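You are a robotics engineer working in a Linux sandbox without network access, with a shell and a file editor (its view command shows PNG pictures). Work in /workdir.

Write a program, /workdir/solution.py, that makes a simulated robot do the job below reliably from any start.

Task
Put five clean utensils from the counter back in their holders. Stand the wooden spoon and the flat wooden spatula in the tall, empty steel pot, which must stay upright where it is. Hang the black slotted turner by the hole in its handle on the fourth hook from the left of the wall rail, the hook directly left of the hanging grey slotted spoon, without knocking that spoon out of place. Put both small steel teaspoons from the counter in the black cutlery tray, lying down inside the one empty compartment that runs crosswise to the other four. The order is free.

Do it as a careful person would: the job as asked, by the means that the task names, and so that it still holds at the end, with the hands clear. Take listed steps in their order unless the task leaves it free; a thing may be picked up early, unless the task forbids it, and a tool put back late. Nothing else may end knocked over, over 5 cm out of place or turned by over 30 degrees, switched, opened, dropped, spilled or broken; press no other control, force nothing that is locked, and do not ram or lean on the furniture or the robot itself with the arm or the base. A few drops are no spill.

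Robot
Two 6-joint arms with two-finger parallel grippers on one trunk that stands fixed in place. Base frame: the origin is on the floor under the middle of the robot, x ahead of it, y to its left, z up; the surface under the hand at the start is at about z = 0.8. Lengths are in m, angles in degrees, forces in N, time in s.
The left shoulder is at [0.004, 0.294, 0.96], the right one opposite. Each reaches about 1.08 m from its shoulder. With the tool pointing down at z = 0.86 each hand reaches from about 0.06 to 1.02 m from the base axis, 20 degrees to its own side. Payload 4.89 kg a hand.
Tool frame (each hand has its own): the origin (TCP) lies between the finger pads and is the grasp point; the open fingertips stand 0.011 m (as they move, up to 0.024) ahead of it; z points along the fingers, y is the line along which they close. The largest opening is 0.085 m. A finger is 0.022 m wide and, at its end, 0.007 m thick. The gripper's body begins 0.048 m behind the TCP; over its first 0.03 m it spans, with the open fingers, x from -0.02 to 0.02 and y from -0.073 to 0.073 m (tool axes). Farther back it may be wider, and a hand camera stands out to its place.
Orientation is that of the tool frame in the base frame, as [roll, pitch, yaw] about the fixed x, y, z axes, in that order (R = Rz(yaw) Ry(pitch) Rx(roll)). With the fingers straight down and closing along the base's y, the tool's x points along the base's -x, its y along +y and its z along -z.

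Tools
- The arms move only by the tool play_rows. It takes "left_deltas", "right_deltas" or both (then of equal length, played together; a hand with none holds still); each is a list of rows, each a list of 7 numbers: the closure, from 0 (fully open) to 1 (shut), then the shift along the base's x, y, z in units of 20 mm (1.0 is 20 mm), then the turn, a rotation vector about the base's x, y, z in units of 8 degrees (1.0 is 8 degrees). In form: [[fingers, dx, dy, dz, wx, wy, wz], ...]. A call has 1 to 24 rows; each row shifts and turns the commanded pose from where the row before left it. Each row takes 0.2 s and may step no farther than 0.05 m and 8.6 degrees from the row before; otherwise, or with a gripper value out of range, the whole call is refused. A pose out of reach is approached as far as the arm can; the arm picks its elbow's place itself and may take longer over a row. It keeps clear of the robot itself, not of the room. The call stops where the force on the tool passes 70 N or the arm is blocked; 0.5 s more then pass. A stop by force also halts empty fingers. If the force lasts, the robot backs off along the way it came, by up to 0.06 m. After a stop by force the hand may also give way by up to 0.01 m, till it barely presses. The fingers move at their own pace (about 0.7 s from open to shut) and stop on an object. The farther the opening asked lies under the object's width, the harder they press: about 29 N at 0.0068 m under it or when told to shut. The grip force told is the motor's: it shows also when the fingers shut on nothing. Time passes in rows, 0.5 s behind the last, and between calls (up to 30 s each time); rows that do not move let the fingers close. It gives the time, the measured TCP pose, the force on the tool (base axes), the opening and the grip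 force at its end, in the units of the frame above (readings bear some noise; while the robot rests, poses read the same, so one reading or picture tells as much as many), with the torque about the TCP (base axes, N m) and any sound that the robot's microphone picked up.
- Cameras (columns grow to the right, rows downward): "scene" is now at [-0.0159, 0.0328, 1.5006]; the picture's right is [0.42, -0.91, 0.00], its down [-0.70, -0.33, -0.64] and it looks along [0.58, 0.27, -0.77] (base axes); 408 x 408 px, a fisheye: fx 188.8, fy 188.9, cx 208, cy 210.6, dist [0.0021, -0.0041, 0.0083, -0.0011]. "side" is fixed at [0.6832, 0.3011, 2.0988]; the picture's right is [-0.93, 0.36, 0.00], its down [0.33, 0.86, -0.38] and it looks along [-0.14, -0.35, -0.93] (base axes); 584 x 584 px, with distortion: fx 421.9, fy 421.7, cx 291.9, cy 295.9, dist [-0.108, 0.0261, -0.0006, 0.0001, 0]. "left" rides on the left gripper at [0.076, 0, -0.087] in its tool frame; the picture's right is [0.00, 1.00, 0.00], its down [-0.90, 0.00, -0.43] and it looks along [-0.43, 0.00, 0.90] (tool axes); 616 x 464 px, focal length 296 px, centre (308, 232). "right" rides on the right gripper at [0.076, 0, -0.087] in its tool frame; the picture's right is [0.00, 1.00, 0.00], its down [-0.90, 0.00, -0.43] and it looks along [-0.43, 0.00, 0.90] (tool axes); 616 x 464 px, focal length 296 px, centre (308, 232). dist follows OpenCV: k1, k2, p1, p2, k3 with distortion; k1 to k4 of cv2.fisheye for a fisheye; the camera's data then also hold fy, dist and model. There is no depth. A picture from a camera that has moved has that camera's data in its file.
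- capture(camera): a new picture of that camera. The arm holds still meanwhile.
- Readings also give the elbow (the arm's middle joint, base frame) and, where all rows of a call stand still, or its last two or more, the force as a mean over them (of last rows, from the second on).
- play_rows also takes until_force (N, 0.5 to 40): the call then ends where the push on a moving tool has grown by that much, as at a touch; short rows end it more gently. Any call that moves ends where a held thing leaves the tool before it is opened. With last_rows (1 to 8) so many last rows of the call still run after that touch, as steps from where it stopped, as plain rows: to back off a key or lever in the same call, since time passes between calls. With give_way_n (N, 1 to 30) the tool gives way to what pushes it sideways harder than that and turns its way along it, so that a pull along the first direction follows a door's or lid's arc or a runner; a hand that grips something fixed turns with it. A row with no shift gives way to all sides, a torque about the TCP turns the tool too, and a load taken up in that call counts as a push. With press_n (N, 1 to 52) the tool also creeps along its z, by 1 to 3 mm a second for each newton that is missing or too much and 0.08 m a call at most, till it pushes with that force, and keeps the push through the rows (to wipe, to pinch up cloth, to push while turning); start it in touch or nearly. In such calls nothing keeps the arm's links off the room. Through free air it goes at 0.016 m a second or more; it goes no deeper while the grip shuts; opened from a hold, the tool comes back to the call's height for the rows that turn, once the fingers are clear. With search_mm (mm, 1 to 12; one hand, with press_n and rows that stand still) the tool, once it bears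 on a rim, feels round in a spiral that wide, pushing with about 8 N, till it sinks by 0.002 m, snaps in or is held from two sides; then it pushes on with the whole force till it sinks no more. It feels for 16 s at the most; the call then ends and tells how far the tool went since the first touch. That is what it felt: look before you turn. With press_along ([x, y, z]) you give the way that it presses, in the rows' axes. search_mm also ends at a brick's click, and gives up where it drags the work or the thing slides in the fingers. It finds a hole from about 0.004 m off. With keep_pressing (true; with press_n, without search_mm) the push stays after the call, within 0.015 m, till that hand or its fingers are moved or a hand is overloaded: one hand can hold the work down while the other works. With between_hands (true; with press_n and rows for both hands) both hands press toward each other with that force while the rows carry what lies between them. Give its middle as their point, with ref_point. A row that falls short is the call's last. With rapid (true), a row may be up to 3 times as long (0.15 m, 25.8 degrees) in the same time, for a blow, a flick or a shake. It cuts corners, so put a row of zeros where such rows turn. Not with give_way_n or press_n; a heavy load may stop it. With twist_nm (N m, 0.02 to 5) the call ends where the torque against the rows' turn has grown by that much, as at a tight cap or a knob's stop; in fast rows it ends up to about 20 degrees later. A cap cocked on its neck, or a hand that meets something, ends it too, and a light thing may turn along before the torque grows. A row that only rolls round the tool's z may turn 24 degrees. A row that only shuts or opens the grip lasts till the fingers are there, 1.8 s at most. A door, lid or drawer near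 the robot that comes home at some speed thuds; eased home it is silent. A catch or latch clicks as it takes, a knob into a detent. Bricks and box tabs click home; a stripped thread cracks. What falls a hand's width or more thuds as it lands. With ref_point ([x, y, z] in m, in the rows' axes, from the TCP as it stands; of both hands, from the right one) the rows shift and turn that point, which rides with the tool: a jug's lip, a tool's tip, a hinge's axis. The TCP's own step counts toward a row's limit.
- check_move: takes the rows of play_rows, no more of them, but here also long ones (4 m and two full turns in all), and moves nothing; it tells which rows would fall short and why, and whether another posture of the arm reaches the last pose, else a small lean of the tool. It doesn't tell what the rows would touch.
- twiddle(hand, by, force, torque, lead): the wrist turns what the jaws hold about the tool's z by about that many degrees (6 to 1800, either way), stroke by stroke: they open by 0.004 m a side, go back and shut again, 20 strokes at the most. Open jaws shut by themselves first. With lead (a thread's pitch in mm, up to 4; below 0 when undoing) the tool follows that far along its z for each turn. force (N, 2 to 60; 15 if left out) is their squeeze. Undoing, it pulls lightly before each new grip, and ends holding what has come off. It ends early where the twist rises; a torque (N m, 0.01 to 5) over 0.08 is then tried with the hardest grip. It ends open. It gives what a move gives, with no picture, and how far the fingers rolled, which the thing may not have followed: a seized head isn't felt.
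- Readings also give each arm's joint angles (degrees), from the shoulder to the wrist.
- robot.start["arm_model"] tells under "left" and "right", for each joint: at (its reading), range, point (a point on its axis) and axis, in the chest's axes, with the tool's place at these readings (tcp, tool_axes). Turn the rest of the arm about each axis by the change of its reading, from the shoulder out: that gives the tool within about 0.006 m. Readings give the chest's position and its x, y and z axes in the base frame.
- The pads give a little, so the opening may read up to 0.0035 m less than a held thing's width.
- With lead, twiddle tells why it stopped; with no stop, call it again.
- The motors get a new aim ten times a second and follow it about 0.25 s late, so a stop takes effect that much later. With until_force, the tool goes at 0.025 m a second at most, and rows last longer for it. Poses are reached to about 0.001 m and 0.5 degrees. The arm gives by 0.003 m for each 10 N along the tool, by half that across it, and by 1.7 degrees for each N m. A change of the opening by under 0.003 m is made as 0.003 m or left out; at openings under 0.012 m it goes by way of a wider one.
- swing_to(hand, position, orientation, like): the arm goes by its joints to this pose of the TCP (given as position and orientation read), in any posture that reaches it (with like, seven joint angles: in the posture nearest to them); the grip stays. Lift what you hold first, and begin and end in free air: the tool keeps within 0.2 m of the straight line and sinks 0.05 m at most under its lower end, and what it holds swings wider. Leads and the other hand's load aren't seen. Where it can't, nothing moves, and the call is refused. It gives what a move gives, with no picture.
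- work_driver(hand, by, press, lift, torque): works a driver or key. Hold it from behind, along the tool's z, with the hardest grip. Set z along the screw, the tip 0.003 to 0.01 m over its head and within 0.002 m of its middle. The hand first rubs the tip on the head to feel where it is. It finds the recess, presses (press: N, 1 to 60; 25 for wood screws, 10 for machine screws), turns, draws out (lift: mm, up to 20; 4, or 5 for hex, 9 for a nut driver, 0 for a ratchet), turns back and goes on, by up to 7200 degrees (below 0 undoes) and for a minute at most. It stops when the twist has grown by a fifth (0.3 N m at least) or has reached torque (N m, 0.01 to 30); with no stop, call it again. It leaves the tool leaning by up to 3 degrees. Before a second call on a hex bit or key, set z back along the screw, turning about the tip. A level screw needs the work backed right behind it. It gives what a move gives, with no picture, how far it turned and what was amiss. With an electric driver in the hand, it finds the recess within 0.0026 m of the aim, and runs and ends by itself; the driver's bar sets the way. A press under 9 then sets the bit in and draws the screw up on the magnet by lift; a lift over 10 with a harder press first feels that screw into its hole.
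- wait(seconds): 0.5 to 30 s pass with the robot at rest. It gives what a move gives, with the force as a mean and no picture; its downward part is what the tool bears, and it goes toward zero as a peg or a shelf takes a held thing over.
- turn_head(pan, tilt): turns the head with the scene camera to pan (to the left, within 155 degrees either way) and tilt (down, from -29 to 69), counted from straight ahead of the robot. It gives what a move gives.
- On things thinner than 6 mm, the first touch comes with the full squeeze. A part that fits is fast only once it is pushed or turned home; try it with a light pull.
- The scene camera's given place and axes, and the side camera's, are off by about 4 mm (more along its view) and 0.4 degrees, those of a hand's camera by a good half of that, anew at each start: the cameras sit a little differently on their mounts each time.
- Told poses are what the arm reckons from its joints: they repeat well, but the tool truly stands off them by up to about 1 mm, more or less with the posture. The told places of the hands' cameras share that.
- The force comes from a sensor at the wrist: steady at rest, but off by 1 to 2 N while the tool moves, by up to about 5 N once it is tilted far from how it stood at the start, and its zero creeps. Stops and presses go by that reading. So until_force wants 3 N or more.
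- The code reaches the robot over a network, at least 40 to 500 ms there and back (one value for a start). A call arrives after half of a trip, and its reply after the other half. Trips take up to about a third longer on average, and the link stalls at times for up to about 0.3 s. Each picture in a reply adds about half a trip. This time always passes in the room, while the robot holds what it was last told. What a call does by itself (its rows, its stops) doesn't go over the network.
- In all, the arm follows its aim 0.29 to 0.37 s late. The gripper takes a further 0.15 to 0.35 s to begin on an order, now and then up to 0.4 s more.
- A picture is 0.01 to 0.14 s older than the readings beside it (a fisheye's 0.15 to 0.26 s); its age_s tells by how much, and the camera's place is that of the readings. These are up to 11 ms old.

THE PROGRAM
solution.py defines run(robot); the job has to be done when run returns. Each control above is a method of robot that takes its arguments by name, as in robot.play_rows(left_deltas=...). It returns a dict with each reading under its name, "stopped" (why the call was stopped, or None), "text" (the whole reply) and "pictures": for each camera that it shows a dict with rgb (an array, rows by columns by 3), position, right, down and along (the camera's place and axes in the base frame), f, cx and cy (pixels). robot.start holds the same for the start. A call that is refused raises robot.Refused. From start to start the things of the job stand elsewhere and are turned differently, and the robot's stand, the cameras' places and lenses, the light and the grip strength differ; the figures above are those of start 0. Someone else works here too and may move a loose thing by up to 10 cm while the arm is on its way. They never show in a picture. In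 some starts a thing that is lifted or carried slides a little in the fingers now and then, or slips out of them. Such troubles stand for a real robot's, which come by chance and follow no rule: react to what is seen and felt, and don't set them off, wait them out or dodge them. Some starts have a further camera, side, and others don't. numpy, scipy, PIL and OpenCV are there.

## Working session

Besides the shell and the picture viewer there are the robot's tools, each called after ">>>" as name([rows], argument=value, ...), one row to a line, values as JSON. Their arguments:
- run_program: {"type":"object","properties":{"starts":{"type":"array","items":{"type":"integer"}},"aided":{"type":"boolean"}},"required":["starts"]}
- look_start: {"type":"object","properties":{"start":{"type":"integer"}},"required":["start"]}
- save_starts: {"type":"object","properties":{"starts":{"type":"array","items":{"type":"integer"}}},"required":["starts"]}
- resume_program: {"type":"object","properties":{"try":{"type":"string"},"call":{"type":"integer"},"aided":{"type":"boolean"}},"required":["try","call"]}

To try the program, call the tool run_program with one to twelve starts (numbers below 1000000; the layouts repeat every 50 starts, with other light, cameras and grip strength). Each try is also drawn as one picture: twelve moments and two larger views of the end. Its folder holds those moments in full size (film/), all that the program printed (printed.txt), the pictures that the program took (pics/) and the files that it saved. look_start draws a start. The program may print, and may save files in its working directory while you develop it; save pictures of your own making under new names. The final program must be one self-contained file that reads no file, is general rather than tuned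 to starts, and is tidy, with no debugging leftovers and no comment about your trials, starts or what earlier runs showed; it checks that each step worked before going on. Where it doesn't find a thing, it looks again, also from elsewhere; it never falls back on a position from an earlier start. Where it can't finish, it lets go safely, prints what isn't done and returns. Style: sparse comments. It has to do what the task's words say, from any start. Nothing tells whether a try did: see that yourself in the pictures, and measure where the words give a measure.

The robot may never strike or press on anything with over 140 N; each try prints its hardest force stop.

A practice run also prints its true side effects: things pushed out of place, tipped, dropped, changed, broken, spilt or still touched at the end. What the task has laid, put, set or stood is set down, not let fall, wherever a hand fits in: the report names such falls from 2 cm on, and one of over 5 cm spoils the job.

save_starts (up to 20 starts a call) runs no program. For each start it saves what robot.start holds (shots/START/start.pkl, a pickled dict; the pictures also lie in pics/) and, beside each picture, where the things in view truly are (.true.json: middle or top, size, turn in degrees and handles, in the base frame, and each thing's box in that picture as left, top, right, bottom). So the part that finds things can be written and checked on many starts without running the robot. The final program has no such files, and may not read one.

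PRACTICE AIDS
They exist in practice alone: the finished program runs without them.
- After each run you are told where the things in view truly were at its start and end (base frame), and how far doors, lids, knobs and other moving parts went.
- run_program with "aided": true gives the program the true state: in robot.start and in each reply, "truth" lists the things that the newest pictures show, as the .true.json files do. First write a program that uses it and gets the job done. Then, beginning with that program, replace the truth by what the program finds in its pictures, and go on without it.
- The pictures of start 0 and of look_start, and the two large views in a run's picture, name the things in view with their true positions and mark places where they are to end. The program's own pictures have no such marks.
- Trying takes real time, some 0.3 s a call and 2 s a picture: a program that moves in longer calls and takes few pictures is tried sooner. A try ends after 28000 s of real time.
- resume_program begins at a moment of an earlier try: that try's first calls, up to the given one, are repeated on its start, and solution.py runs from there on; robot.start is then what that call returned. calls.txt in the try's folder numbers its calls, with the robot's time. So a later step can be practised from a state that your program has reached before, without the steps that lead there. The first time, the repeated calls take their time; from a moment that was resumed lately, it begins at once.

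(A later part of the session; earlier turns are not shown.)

>>> run_program(starts=[312,313,318,319,321,322,324,325,326,329])

```text
start 312: the program ran to its end; ended at 520 s after 214 calls; force stops 0; side effects: none; picture: runs/039_start312/film.png
truly, at the start (base frame, m): wooden spoon middle [0.37, 0.17, 0.808], turned -90.0 degrees; oil pot top [0.51, 0.273, 0.804], turned -167.0 degrees; wooden spatula middle [0.293, 0.266, 0.806], turned 91.0 degrees; turner middle [0.59, 0.04, 0.81], turned 180.0 degrees; fourth utensil rail hook top [0.937, -0.007, 1.405], turned -90.0 degrees; teaspoon middle [0.549, 0.112, 0.807], turned 180.0 degrees; cutlery tray top [0.44, -0.042, 0.804], turned 0.0 degrees; teaspoon middle [0.648, -0.246, 0.807], turned -67.0 degrees; slotted spoon middle [0.938, -0.1, 1.247], turned 173.0 degrees
truly, at the end (base frame, m): wooden spoon middle [0.546, 0.277, 0.932], turned -170.0 degrees; oil pot top [0.507, 0.273, 0.804], turned -167.0 degrees; wooden spatula middle [0.556, 0.263, 0.914], turned 171.0 degrees; turner middle [0.94, -0.007, 1.246], turned 1.0 degrees; fourth utensil rail hook top [0.937, -0.007, 1.405], turned -90.0 degrees; teaspoon middle [0.403, -0.042, 0.811], turned -175.0 degrees; cutlery tray top [0.44, -0.042, 0.804], turned 0.0 degrees; teaspoon middle [0.48, -0.045, 0.811], turned -168.0 degrees; slotted spoon middle [0.938, -0.1, 1.247], turned 173.0 degrees; right burner knob middle [0.561, 0.607, 0.858], turned to -0.0 degrees (shut 0.0, open 170.0); pan support middle [0.682, 0.561, 0.912], turned -94.0 degrees; middle burner knob middle [0.567, 0.77, 0.858], turned to -0.0 degrees (shut 0.0, open 170.0); sponge middle [0.538, -0.395, 0.816]; fried thigh middle [0.666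, 0.789, 0.938], turned -90.0 degrees; fried drumstick middle [0.615, 0.838, 0.936], turned -90.0 degrees; mesh colander middle [0.659, 0.848, 0.945], turned -90.0 degrees
truly, parts that move: right burner knob turns from 0 (shut) to 170 (open) degrees: -0 at the start, -0 to -0 on the way, -0 at the end; middle burner knob turns from 0 (shut) to 170 (open) degrees: -0 at the start, -0 to -0 on the way, -0 at the end; kitchen scale tare button slides from 0 (shut) to 2 (open) mm: -0 at the start, -0 to -0 on the way, -0 at the end; socket switch turns from -7 (shut) to 7 (open) degrees: -7 at the start, -7 to -7 on the way, -7 at the end; top right unit drawer slides from 0 (shut) to 595 (open) mm: 0 at the start, 0 to 0 on the way, 0 at the end; second socket switch turns from -7 (shut) to 7 (open) degrees: 7 at the start, 7 to 7 on the way, 7 at the end
Done: the turner on its hook
Setback: the grip failed at the teaspoon
Done: both teaspoons in the tray
Done: the wooden spoon and spatula in the pot

start 313: the program ran to its end; ended at 523 s after 217 calls; force stops 0; side effects: none; picture: runs/039_start313/film.png
truly, at the start (base frame, m): wooden spoon middle [0.37, 0.07, 0.808], turned -90.0 degrees; oil pot top [0.501, 0.147, 0.804], turned 42.0 degrees; wooden spatula middle [0.29, 0.07, 0.806], turned -90.0 degrees; turner middle [0.59, -0.06, 0.81], turned 180.0 degrees; fourth utensil rail hook top [0.937, -0.107, 1.405], turned -90.0 degrees; teaspoon middle [0.55, 0.03, 0.807], turned 180.0 degrees; cutlery tray top [0.44, -0.142, 0.804], turned 0.0 degrees; teaspoon middle [0.644, -0.342, 0.807], turned 92.0 degrees; slotted spoon middle [0.938, -0.2, 1.247], turned 173.0 degrees; pan support middle [0.682, 0.461, 0.912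], turned -94.0 degrees; steel pot for used oil middle [0.501, 0.147, 0.858], turned 42.0 degrees; right burner knob middle [0.561, 0.507, 0.858], turned to -0.0 degrees (shut 0.0, open 170.0)
truly, at the end (base frame, m): wooden spoon middle [0.54, 0.149, 0.928], turned 177.0 degrees; oil pot top [0.5, 0.148, 0.804], turned 42.0 degrees; wooden spatula middle [0.546, 0.127, 0.915], turned 156.0 degrees; turner middle [0.939, -0.107, 1.246], turned 10.0 degrees; fourth utensil rail hook top [0.937, -0.107, 1.405], turned -90.0 degrees; teaspoon middle [0.401, -0.131, 0.811], turned -165.0 degrees; cutlery tray top [0.44, -0.142, 0.804], turned 0.0 degrees; teaspoon middle [0.481, -0.14, 0.811], turned 179.0 degrees; slotted spoon middle [0.938, -0.2, 1.247], turned 173.0 degrees; right burner knob middle [0.561, 0.507, 0.858], turned to -0.0 degrees (shut 0.0, open 170.0); middle burner knob middle [0.567, 0.67, 0.858], turned to -0.0 degrees (shut 0.0, open 170.0); fried drumstick middle [0.615, 0.738, 0.936], turned -90.0 degrees; fried thigh middle [0.666, 0.689, 0.938], turned -90.0 degrees; sponge middle [0.538, -0.495, 0.816]; mesh colander middle [0.659, 0.748, 0.945], turned -90.0 degrees; pan support middle [0.682, 0.461, 0.912], turned -94.0 degrees
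truly, parts that move: right burner knob turns from 0 (shut) to 170 (open) degrees: -0 at the start, -0 to -0 on the way, -0 at the end; middle burner knob turns from 0 (shut) to 170 (open) degrees: -0 at the start, -0 to -0 on the way, -0 at the end; top right unit drawer slides from 0 (shut) to 595 (open) mm: 0 at the start, 0 to 0 on the way, 0 at the end; socket switch turns from -7 (shut) to 7 (open) degrees: -7 at the start, -7 to -7 on the way, -7 at the end; second socket switch turns from -7 (shut) to 7 (open) degrees: 7 at the start, 7 to 7 on the way, 7 at the end; kitchen scale tare button slides from 0 (shut) to 2 (open) mm: -0 at the start, -0 to -0 on the way, -0 at the end
Done: the turner on its hook
Setback: the teaspoon slipped out
Done: both teaspoons in the tray
Done: the wooden spoon and spatula in the pot

start 318: the program ran to its end; ended at 614 s after 251 calls; force stops 0; side effects: none; picture: runs/039_start318/film.png
truly, at the start (base frame, m): wooden spoon middle [0.32, 0.07, 0.808], turned -90.0 degrees; oil pot top [0.537, 0.197, 0.804], turned -26.0 degrees; wooden spatula middle [0.236, 0.11, 0.806], turned 89.0 degrees; turner middle [0.54, -0.06, 0.81], turned -180.0 degrees; fourth utensil rail hook top [0.887, -0.107, 1.405], turned -90.0 degrees; teaspoon middle [0.523, 0.06, 0.807], turned -179.0 degrees; cutlery tray top [0.39, -0.142, 0.804], turned 0.0 degrees; teaspoon middle [0.602, -0.221, 0.807], turned 79.0 degrees; slotted spoon middle [0.888, -0.2, 1.247], turned 173.0 degrees
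truly, at the end (base frame, m): wooden spoon middle [0.574, 0.197, 0.933], turned -176.0 degrees; oil pot top [0.536, 0.197, 0.804], turned -26.0 degrees; wooden spatula middle [0.581, 0.176, 0.914], turned 161.0 degrees; turner middle [0.889, -0.107, 1.246], turned -3.0 degrees; fourth utensil rail hook top [0.887, -0.107, 1.405], turned -90.0 degrees; teaspoon middle [0.426, -0.147, 0.811], turned -170.0 degrees; cutlery tray top [0.39, -0.142, 0.804], turned 0.0 degrees; teaspoon middle [0.352, -0.142, 0.811], turned -175.0 degrees; slotted spoon middle [0.888, -0.2, 1.247], turned 173.0 degrees; right burner knob middle [0.511, 0.507, 0.858], turned to -0.0 degrees (shut 0.0, open 170.0); fried drumstick middle [0.565, 0.738, 0.936], turned -90.0 degrees; middle burner knob middle [0.517, 0.67, 0.858], turned to -0.0 degrees (shut 0.0, open 170.0); fried thigh middle [0.615, 0.689, 0.938], turned -90.0 degrees; mesh colander middle [0.609, 0.748, 0.945], turned -90.0 degrees; sponge middle [0.488, -0.495, 0.816]; pan support middle [0.632, 0.461, 0.912], turned -94.0 degrees
truly, parts that move: right burner knob turns from 0 (shut) to 170 (open) degrees: -0 at the start, -0 to -0 on the way, -0 at the end; middle burner knob turns from 0 (shut) to 170 (open) degrees: -0 at the start, -0 to -0 on the way, -0 at the end; socket switch turns from -7 (shut) to 7 (open) degrees: -7 at the start, -7 to -7 on the way, -7 at the end; second socket switch turns from -7 (shut) to 7 (open) degrees: 7 at the start, 7 to 7 on the way, 7 at the end; top right unit drawer slides from 0 (shut) to 595 (open) mm: 0 at the start, 0 to 0 on the way, 0 at the end; kitchen scale tare button slides from 0 (shut) to 2 (open) mm: -0 at the start, -0 to -0 on the way, -0 at the end; second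 right unit drawer slides from 0 (shut) to 595 (open) mm: 0 at the start, 0 to 0 on the way, 0 at the end
Done: the turner on its hook
Setback: the grip failed at the teaspoon
Done: both teaspoons in the tray
Setback: the wooden spoon slipped out
Done: the wooden spoon and spatula in the pot

start 319: the program ran to its end; ended at 725 s after 272 calls; force stops 0; side effects: none; picture: runs/039_start319/film.png
truly, at the start (base frame, m): wooden spoon middle [0.32, 0.12, 0.808], turned -90.0 degrees; oil pot top [0.575, 0.259, 0.804], turned 22.0 degrees; wooden spatula middle [0.24, 0.12, 0.806], turned -90.0 degrees; turner middle [0.54, -0.01, 0.81], turned -180.0 degrees; fourth utensil rail hook top [0.887, -0.057, 1.405], turned -90.0 degrees; teaspoon middle [0.539, 0.09, 0.807], turned -168.0 degrees; cutlery tray top [0.39, -0.092, 0.804], turned 0.0 degrees; teaspoon middle [0.646, -0.231, 0.807], turned 97.0 degrees; slotted spoon middle [0.888, -0.15, 1.247], turned 173.0 degrees; soup spoon middle [0.505, -0.293, 0.813], turned -96.0 degrees; soup spoon middle [0.479, -0.233, 0.813], turned 84.0 degrees; spoon middle [0.436, -0.293, 0.813], turned -96.0 degrees; cutlery tray middle [0.39, -0.23, 0.825], turned 0.0 degrees; spoon middle [0.412, -0.233, 0.813], turned 84.0 degrees; fork middle [0.369, -0.263, 0.815], turned 89.0 degrees; sponge middle [0.488, -0.445, 0.816]
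truly, at the end (base frame, m): wooden spoon middle [0.615, 0.264, 0.933], turned -170.0 degrees; oil pot top [0.575, 0.259, 0.804], turned 22.0 degrees; wooden spatula middle [0.623, 0.25, 0.914], turned 171.0 degrees; turner middle [0.89, -0.057, 1.246], turned -8.0 degrees; fourth utensil rail hook top [0.887, -0.057, 1.405], turned -90.0 degrees; teaspoon middle [0.43, -0.091, 0.811], turned 5.0 degrees; cutlery tray top [0.39, -0.09, 0.804], turned 0.0 degrees; teaspoon middle [0.354, -0.09, 0.811], turned -173.0 degrees; slotted spoon middle [0.888, -0.15, 1.247], turned 173.0 degrees; right burner knob middle [0.511, 0.557, 0.858], turned to -0.0 degrees (shut 0.0, open 170.0); middle burner knob middle [0.517, 0.72, 0.858], turned to -0.0 degrees (shut 0.0, open 170.0); pan support middle [0.632, 0.511, 0.912], turned -94.0 degrees; fried thigh middle [0.615, 0.739, 0.938], turned -90.0 degrees; fried drumstick middle [0.565, 0.788, 0.936], turned -90.0 degrees; sponge middle [0.488, -0.445, 0.816]; mesh colander middle [0.609, 0.798, 0.945], turned -90.0 degrees
truly, parts that move: right burner knob turns from 0 (shut) to 170 (open) degrees: -0 at the start, -0 to -0 on the way, -0 at the end; middle burner knob turns from 0 (shut) to 170 (open) degrees: -0 at the start, -0 to -0 on the way, -0 at the end; socket switch turns from -7 (shut) to 7 (open) degrees: -7 at the start, -7 to -7 on the way, -7 at the end; kitchen scale tare button slides from 0 (shut) to 2 (open) mm: -0 at the start, -0 to -0 on the way, -0 at the end; top right unit drawer slides from 0 (shut) to 595 (open) mm: 0 at the start, 0 to 0 on the way, 0 at the end
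Done: the turner on its hook
Setback: the teaspoon is not where it was
Setback: the teaspoon is not where it was
Setback: room had to be made first at the teaspoon
Done: both teaspoons in the tray
Done: the wooden spoon and spatula in the pot

start 321: the program ran to its end; ended at 393 s after 183 calls; force stops 0; side effects: none; picture: runs/039_start321/film.png
truly, at the start (base frame, m): wooden spoon middle [0.32, 0.12, 0.808], turned -90.0 degrees; oil pot top [0.448, 0.258, 0.804], turned -24.0 degrees; wooden spatula middle [0.225, 0.122, 0.806], turned 91.0 degrees; turner middle [0.54, -0.01, 0.81], turned 180.0 degrees; fourth utensil rail hook top [0.887, -0.057, 1.405], turned -90.0 degrees; teaspoon middle [0.433, 0.121, 0.807], turned 5.0 degrees; cutlery tray top [0.39, -0.092, 0.804], turned 0.0 degrees; teaspoon middle [0.602, -0.134, 0.807], turned -102.0 degrees; slotted spoon middle [0.888, -0.15, 1.247], turned 173.0 degrees
truly, at the end (base frame, m): wooden spoon middle [0.486, 0.256, 0.934], turned -175.0 degrees; oil pot top [0.448, 0.258, 0.804], turned -24.0 degrees; wooden spatula middle [0.494, 0.24, 0.914], turned 165.0 degrees; turner middle [0.89, -0.057, 1.246], turned -6.0 degrees; fourth utensil rail hook top [0.887, -0.057, 1.405], turned -90.0 degrees; teaspoon middle [0.429, -0.094, 0.811], turned -168.0 degrees; cutlery tray top [0.39, -0.092, 0.804], turned 0.0 degrees; teaspoon middle [0.353, -0.092, 0.811], turned -174.0 degrees; slotted spoon middle [0.888, -0.15, 1.247], turned 173.0 degrees; right burner knob middle [0.511, 0.557, 0.858], turned to -0.0 degrees (shut 0.0, open 170.0); pan support middle [0.632, 0.511, 0.912], turned -94.0 degrees; fried thigh middle [0.616, 0.739, 0.938], turned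 -90.0 degrees; sponge middle [0.488, -0.445, 0.816]; mesh colander middle [0.609, 0.798, 0.945], turned -90.0 degrees; onion sliver middle [0.673, 0.647, 0.896], turned 82.0 degrees; fried drumstick middle [0.631, 0.797, 0.938], turned -90.0 degrees
truly, parts that move: right burner knob turns from 0 (shut) to 170 (open) degrees: -0 at the start, -0 to -0 on the way, -0 at the end; middle burner knob turns from 0 (shut) to 170 (open) degrees: -0 at the start, -0 to -0 on the way, -0 at the end; socket switch turns from -7 (shut) to 7 (open) degrees: -7 at the start, -7 to -7 on the way, -7 at the end; kitchen scale tare button slides from 0 (shut) to 2 (open) mm: -0 at the start, -0 to -0 on the way, -0 at the end; top right unit drawer slides from 0 (shut) to 595 (open) mm: 0 at the start, 0 to 0 on the way, 0 at the end; second right unit drawer slides from 0 (shut) to 595 (open) mm: 0 at the start, 0 to 0 on the way, 0 at the end
Done: the turner on its hook
Done: both teaspoons in the tray
Done: the wooden spoon and spatula in the pot

start 322: the program ran to its end; ended at 559 s after 251 calls; force stops 0; side effects: none; picture: runs/039_start322/film.png
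truly, at the start (base frame, m): wooden spoon middle [0.37, 0.17, 0.808], turned -90.0 degrees; oil pot top [0.622, 0.318, 0.804], turned -142.0 degrees; wooden spatula middle [0.276, 0.27, 0.806], turned 90.0 degrees; turner middle [0.59, 0.04, 0.81], turned -180.0 degrees; fourth utensil rail hook top [0.937, -0.007, 1.405], turned -90.0 degrees; teaspoon middle [0.656, 0.158, 0.807], turned -9.0 degrees; cutlery tray top [0.44, -0.042, 0.804], turned 0.0 degrees; teaspoon middle [0.659, -0.151, 0.807], turned -95.0 degrees; slotted spoon middle [0.938, -0.1, 1.247], turned 173.0 degrees; spoon middle [0.486, -0.243, 0.813], turned -96.0 degrees; soup spoon middle [0.555, -0.243, 0.813], turned -96.0 degrees; sponge middle [0.538, -0.395, 0.816]; cutlery tray middle [0.44, -0.18, 0.825], turned 0.0 degrees; fork middle [0.419, -0.213, 0.815], turned 89.0 degrees; soup spoon middle [0.529, -0.183, 0.813], turned 84.0 degrees; spoon middle [0.462, -0.183, 0.813], turned 84.0 degrees
truly, at the end (base frame, m): wooden spoon middle [0.656, 0.325, 0.933], turned -163.0 degrees; oil pot top [0.619, 0.317, 0.804], turned -143.0 degrees; wooden spatula middle [0.668, 0.312, 0.914], turned 177.0 degrees; turner middle [0.938, -0.007, 1.246], turned -12.0 degrees; fourth utensil rail hook top [0.937, -0.007, 1.405], turned -90.0 degrees; teaspoon middle [0.473, -0.045, 0.811], turned 7.0 degrees; cutlery tray top [0.44, -0.042, 0.804], turned 0.0 degrees; teaspoon middle [0.403, -0.042, 0.811], turned -175.0 degrees; slotted spoon middle [0.938, -0.1, 1.247], turned 173.0 degrees; right burner knob middle [0.561, 0.607, 0.858], turned to -0.0 degrees (shut 0.0, open 170.0); pan support middle [0.682, 0.561, 0.912], turned -94.0 degrees; middle burner knob middle [0.567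, 0.77, 0.858], turned to -0.0 degrees (shut 0.0, open 170.0); sponge middle [0.538, -0.395, 0.816]; fried thigh middle [0.665, 0.789, 0.938], turned -90.0 degrees; fried drumstick middle [0.615, 0.838, 0.936], turned -90.0 degrees; mesh colander middle [0.659, 0.848, 0.945], turned -90.0 degrees
truly, parts that move: right burner knob turns from 0 (shut) to 170 (open) degrees: -0 at the start, -0 to -0 on the way, -0 at the end; middle burner knob turns from 0 (shut) to 170 (open) degrees: -0 at the start, -0 to -0 on the way, -0 at the end; kitchen scale tare button slides from 0 (shut) to 2 (open) mm: -0 at the start, -0 to -0 on the way, -0 at the end; socket switch turns from -7 (shut) to 7 (open) degrees: -7 at the start, -7 to -7 on the way, -7 at the end; top right unit drawer slides from 0 (shut) to 595 (open) mm: 0 at the start, 0 to 0 on the way, 0 at the end; second socket switch turns from -7 (shut) to 7 (open) degrees: 7 at the start, 7 to 7 on the way, 7 at the end
Setback: the hook is out of reach with this grip
Done: the turner on its hook
Done: both teaspoons in the tray
Done: the wooden spoon and spatula in the pot

start 324: the program ran to its end; ended at 409 s after 186 calls; force stops 0; side effects: none; picture: runs/039_start324/film.png
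truly, at the start (base frame, m): wooden spoon middle [0.37, 0.07, 0.808], turned -90.0 degrees; oil pot top [0.621, 0.224, 0.804], turned 150.0 degrees; wooden spatula middle [0.29, 0.07, 0.806], turned -90.0 degrees; turner middle [0.59, -0.06, 0.81], turned -180.0 degrees; fourth utensil rail hook top [0.937, -0.107, 1.405], turned -90.0 degrees; teaspoon middle [0.503, 0.129, 0.807], turned 94.0 degrees; cutlery tray top [0.44, -0.142, 0.804], turned 0.0 degrees; teaspoon middle [0.635, -0.285, 0.807], turned -84.0 degrees; slotted spoon middle [0.938, -0.2, 1.247], turned 173.0 degrees
truly, at the end (base frame, m): wooden spoon middle [0.657, 0.231, 0.93], turned -171.0 degrees; oil pot top [0.619, 0.225, 0.804], turned 150.0 degrees; wooden spatula middle [0.668, 0.214, 0.914], turned 168.0 degrees; turner middle [0.939, -0.107, 1.246], turned -10.0 degrees; fourth utensil rail hook top [0.937, -0.107, 1.405], turned -90.0 degrees; teaspoon middle [0.404, -0.142, 0.811], turned -173.0 degrees; cutlery tray top [0.44, -0.142, 0.804], turned 0.0 degrees; teaspoon middle [0.478, -0.143, 0.811], turned -169.0 degrees; slotted spoon middle [0.938, -0.2, 1.247], turned 173.0 degrees; right burner knob middle [0.561, 0.507, 0.858], turned to -0.0 degrees (shut 0.0, open 170.0); middle burner knob middle [0.567, 0.67, 0.858], turned to -0.0 degrees (shut 0.0, open 170.0); fried drumstick middle [0.615, 0.738, 0.936], turned -90.0 degrees; fried thigh middle [0.665, 0.689, 0.938], turned -90.0 degrees; sponge middle [0.538, -0.495, 0.816]; mesh colander middle [0.659, 0.748, 0.945], turned -90.0 degrees; pan support middle [0.682, 0.461, 0.912], turned -94.0 degrees
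truly, parts that move: right burner knob turns from 0 (shut) to 170 (open) degrees: -0 at the start, -0 to -0 on the way, -0 at the end; middle burner knob turns from 0 (shut) to 170 (open) degrees: -0 at the start, -0 to -0 on the way, -0 at the end; top right unit drawer slides from 0 (shut) to 595 (open) mm: 0 at the start, 0 to 0 on the way, 0 at the end; socket switch turns from -7 (shut) to 7 (open) degrees: -7 at the start, -7 to -7 on the way, -7 at the end; second socket switch turns from -7 (shut) to 7 (open) degrees: 7 at the start, 7 to 7 on the way, 7 at the end; kitchen scale tare button slides from 0 (shut) to 2 (open) mm: -0 at the start, -0 to -0 on the way, -0 at the end
Done: the turner on its hook
Done: both teaspoons in the tray
Done: the wooden spoon and spatula in the pot

start 325: the program ran to its end; ended at 514 s after 221 calls; force stops 0; side effects: none; picture: runs/039_start325/film.png
truly, at the start (base frame, m): wooden spoon middle [0.32, 0.17, 0.808], turned -90.0 degrees; oil pot top [0.56, 0.298, 0.804], turned 60.0 degrees; wooden spatula middle [0.24, 0.17, 0.806], turned -90.0 degrees; turner middle [0.54, 0.04, 0.81], turned -180.0 degrees; fourth utensil rail hook top [0.887, -0.007, 1.405], turned -90.0 degrees; teaspoon middle [0.474, 0.165, 0.807], turned 171.0 degrees; cutlery tray top [0.39, -0.042, 0.804], turned 0.0 degrees; teaspoon middle [0.653, -0.225, 0.807], turned 91.0 degrees; slotted spoon middle [0.888, -0.1, 1.247], turned 173.0 degrees; soup spoon middle [0.505, -0.243, 0.813], turned -96.0 degrees; spoon middle [0.436, -0.243, 0.813], turned -96.0 degrees; sponge middle [0.488, -0.395, 0.816]; soup spoon middle [0.479, -0.183, 0.813], turned 84.0 degrees; cutlery tray middle [0.39, -0.18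, 0.825], turned 0.0 degrees; spoon middle [0.412, -0.183, 0.813], turned 84.0 degrees
truly, at the end (base frame, m): wooden spoon middle [0.597, 0.304, 0.932], turned -166.0 degrees; oil pot top [0.559, 0.298, 0.804], turned 59.0 degrees; wooden spatula middle [0.608, 0.291, 0.914], turned 174.0 degrees; turner middle [0.889, -0.007, 1.246], turned -10.0 degrees; fourth utensil rail hook top [0.887, -0.007, 1.405], turned -90.0 degrees; teaspoon middle [0.427, -0.046, 0.811], turned -169.0 degrees; cutlery tray top [0.39, -0.042, 0.804], turned 0.0 degrees; teaspoon middle [0.352, -0.045, 0.811], turned -174.0 degrees; slotted spoon middle [0.888, -0.1, 1.247], turned 173.0 degrees; right burner knob middle [0.511, 0.607, 0.858], turned to -0.0 degrees (shut 0.0, open 170.0); pan support middle [0.632, 0.561, 0.912], turned -94.0 degrees; middle burner knob middle [0.517, 0.77, 0.858], turned to -0.0 degrees (shut 0.0, open 170.0); fried thigh middle [0.615, 0.789, 0.938], turned -90.0 degrees; fried drumstick middle [0.565, 0.838, 0.936], turned -90.0 degrees; sponge middle [0.488, -0.395, 0.816]; mesh colander middle [0.609, 0.848, 0.945], turned -90.0 degrees
truly, parts that move: right burner knob turns from 0 (shut) to 170 (open) degrees: -0 at the start, -0 to -0 on the way, -0 at the end; middle burner knob turns from 0 (shut) to 170 (open) degrees: -0 at the start, -0 to -0 on the way, -0 at the end; kitchen scale tare button slides from 0 (shut) to 2 (open) mm: -0 at the start, -0 to -0 on the way, -0 at the end; second socket switch turns from -7 (shut) to 7 (open) degrees: 7 at the start, 7 to 7 on the way, 7 at the end; socket switch turns from -7 (shut) to 7 (open) degrees: -7 at the start, -7 to -7 on the way, -7 at the end; top right unit drawer slides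 from 0 (shut) to 595 (open) mm: 0 at the start, 0 to 0 on the way, 0 at the end
Setback: the turner slipped out
Done: the turner on its hook
Done: both teaspoons in the tray
Done: the wooden spoon and spatula in the pot

start 326: the program ran to its end; ended at 414 s after 186 calls; force stops 0; side effects: none; picture: runs/039_start326/film.png
truly, at the start (base frame, m): wooden spoon middle [0.32, 0.07, 0.808], turned -90.0 degrees; oil pot top [0.483, 0.221, 0.804], turned -147.0 degrees; wooden spatula middle [0.24, 0.07, 0.806], turned -90.0 degrees; turner middle [0.54, -0.06, 0.81], turned -180.0 degrees; fourth utensil rail hook top [0.887, -0.107, 1.405], turned -90.0 degrees; teaspoon middle [0.586, 0.068, 0.807], turned -144.0 degrees; cutlery tray top [0.39, -0.142, 0.804], turned 0.0 degrees; teaspoon middle [0.602, -0.296, 0.807], turned -56.0 degrees; slotted spoon middle [0.888, -0.2, 1.247], turned 173.0 degrees; pan support middle [0.632, 0.461, 0.912], turned -94.0 degrees; steel pot for used oil middle [0.483, 0.221, 0.858], turned -147.0 degrees; right burner knob middle [0.511, 0.507, 0.858], turned to -0.0 degrees (shut 0.0, open 170.0)
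truly, at the end (base frame, m): wooden spoon middle [0.522, 0.22, 0.93], turned -178.0 degrees; oil pot top [0.483, 0.221, 0.804], turned -147.0 degrees; wooden spatula middle [0.53, 0.206, 0.915], turned 162.0 degrees; turner middle [0.889, -0.107, 1.246], turned -1.0 degrees; fourth utensil rail hook top [0.887, -0.107, 1.405], turned -90.0 degrees; teaspoon middle [0.352, -0.142, 0.811], turned -175.0 degrees; cutlery tray top [0.39, -0.142, 0.804], turned 0.0 degrees; teaspoon middle [0.43, -0.144, 0.811], turned -168.0 degrees; slotted spoon middle [0.888, -0.2, 1.247], turned 173.0 degrees; right burner knob middle [0.511, 0.507, 0.858], turned to -0.0 degrees (shut 0.0, open 170.0); fried drumstick middle [0.565, 0.738, 0.936], turned -90.0 degrees; middle burner knob middle [0.517, 0.67, 0.858], turned to -0.0 degrees (shut 0.0, open 170.0); fried thigh middle [0.615, 0.689, 0.938], turned -90.0 degrees; mesh colander middle [0.609, 0.748, 0.945], turned -90.0 degrees; sponge middle [0.488, -0.495, 0.816]; pan support middle [0.632, 0.461, 0.912], turned -94.0 degrees
truly, parts that move: right burner knob turns from 0 (shut) to 170 (open) degrees: -0 at the start, -0 to -0 on the way, -0 at the end; middle burner knob turns from 0 (shut) to 170 (open) degrees: -0 at the start, -0 to -0 on the way, -0 at the end; socket switch turns from -7 (shut) to 7 (open) degrees: -7 at the start, -7 to -7 on the way, -7 at the end; second socket switch turns from -7 (shut) to 7 (open) degrees: 7 at the start, 7 to 7 on the way, 7 at the end; top right unit drawer slides from 0 (shut) to 595 (open) mm: 0 at the start, 0 to 0 on the way, 0 at the end; kitchen scale tare button slides from 0 (shut) to 2 (open) mm: -0 at the start, -0 to -0 on the way, -0 at the end
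Done: the turner on its hook
Done: both teaspoons in the tray
Done: the wooden spoon and spatula in the pot

start 329: the program ran to its end; ended at 394 s after 182 calls; force stops 0; side effects: none; picture: runs/039_start329/film.png
truly, at the start (base frame, m): wooden spoon middle [0.32, 0.12, 0.808], turned -90.0 degrees; oil pot top [0.512, 0.238, 0.804], turned 129.0 degrees; wooden spatula middle [0.24, 0.12, 0.806], turned -90.0 degrees; turner middle [0.54, -0.01, 0.81], turned 180.0 degrees; fourth utensil rail hook top [0.887, -0.057, 1.405], turned -90.0 degrees; teaspoon middle [0.5, 0.08, 0.807], turned 180.0 degrees; cutlery tray top [0.39, -0.092, 0.804], turned 0.0 degrees; teaspoon middle [0.646, -0.207, 0.807], turned 88.0 degrees; slotted spoon middle [0.888, -0.15, 1.247], turned 173.0 degrees
truly, at the end (base frame, m): wooden spoon middle [0.548, 0.239, 0.932], turned -175.0 degrees; oil pot top [0.51, 0.238, 0.804], turned 129.0 degrees; wooden spatula middle [0.557, 0.224, 0.914], turned 166.0 degrees; turner middle [0.891, -0.057, 1.246], turned 10.0 degrees; fourth utensil rail hook top [0.887, -0.057, 1.405], turned -90.0 degrees; teaspoon middle [0.352, -0.092, 0.811], turned -175.0 degrees; cutlery tray top [0.39, -0.092, 0.804], turned 0.0 degrees; teaspoon middle [0.428, -0.096, 0.811], turned -170.0 degrees; slotted spoon middle [0.888, -0.15, 1.247], turned 173.0 degrees; right burner knob middle [0.511, 0.557, 0.858], turned to -0.0 degrees (shut 0.0, open 170.0); middle burner knob middle [0.517, 0.72, 0.858], turned to -0.0 degrees (shut 0.0, open 170.0); pan support middle [0.632, 0.511, 0.912], turned -94.0 degrees; fried thigh middle [0.616, 0.739, 0.938], turned -90.0 degrees; fried drumstick middle [0.565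, 0.788, 0.936], turned -90.0 degrees; sponge middle [0.488, -0.445, 0.816]; mesh colander middle [0.609, 0.798, 0.945], turned -90.0 degrees
truly, parts that move: right burner knob turns from 0 (shut) to 170 (open) degrees: -0 at the start, -0 to -0 on the way, -0 at the end; middle burner knob turns from 0 (shut) to 170 (open) degrees: -0 at the start, -0 to -0 on the way, -0 at the end; socket switch turns from -7 (shut) to 7 (open) degrees: -7 at the start, -7 to -7 on the way, -7 at the end; second socket switch turns from -7 (shut) to 7 (open) degrees: 7 at the start, 7 to 7 on the way, 7 at the end; kitchen scale tare button slides from 0 (shut) to 2 (open) mm: -0 at the start, -0 to -0 on the way, -0 at the end; top right unit drawer slides from 0 (shut) to 595 (open) mm: 0 at the start, 0 to 0 on the way, 0 at the end
Done: the turner on its hook
Done: both teaspoons in the tray
Done: the wooden spoon and spatula in the pot
```

```bash
cd /workdir && cat dev/build.sh && ls src dev && wc -l src/* solution.py
```

```text
#!/bin/sh
cd /workdir/src; if [ "$1" = dev ]; then cat [a-f]_*.py x_dbg.py $2 > ../solution.py; else cat [a-f]_*.py > ../solution.py; fi
python3 -c "exec(open('/workdir/solution.py').read())" && wc -l ../solution.py
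dev:
base0.py
base1.py
build.sh
cl.py
common.py
corner.py
d34.pkl
dim.py
dl.sh
dold.pkl
dold.txt
dshow.py
e1.py
e2.py
e3.py
e4.py
e5.py
e6.py
e7.py
ed.py
edge.py
fs.py
kin.py
lg.sh
lib.py
m1.py
mf.py
mp.py
path.py
plan_sim.py
ps2.py
rp44.py
sh.py
solution_v29.py
src_v19
src_v24
src_v28
summ.py
t1.py
t10.py
t11.py
t12.py
t13.py
t14.py
t15.py
t16.py
t17.py
t18.py
t19.py
t2.py
t20.py
t21.py
t22.py
t23.py
t24.py
t25.py
t26.py
t27.py
t28.py
t29.py
t3.py
t30.py
t31.py
t4.py
t5.py
t6.py
t7.py
t8.py
t9.py
tmp
tr.py
v1.py
v10.py
v2.py
v3.py
v4.py
v5.py
v6.py
v7.py
v8.py
v9.py

src:
a_core.py
b_arm.py
c_shapes.py
d_view.py
e_grasp.py
f_job.py
old
x_close.py
x_dbg.py
x_drag.py
x_drop.py
x_force.py
x_hold.py
x_set.py
x_slip.py
x_tight.py
x_two.py
     89 src/a_core.py
    138 src/b_arm.py
    155 src/c_shapes.py
    207 src/d_view.py
     77 src/e_grasp.py
    451 src/f_job.py
      0 src/old
      9 src/x_close.py
     77 src/x_dbg.py
     30 src/x_drag.py
     29 src/x_drop.py
     12 src/x_force.py
     22 src/x_hold.py
      1 src/x_set.py
     27 src/x_slip.py
     35 src/x_tight.py
      8 src/x_two.py
   1194 solution.py
   2561 totalwc: src/old: Is a directory
```

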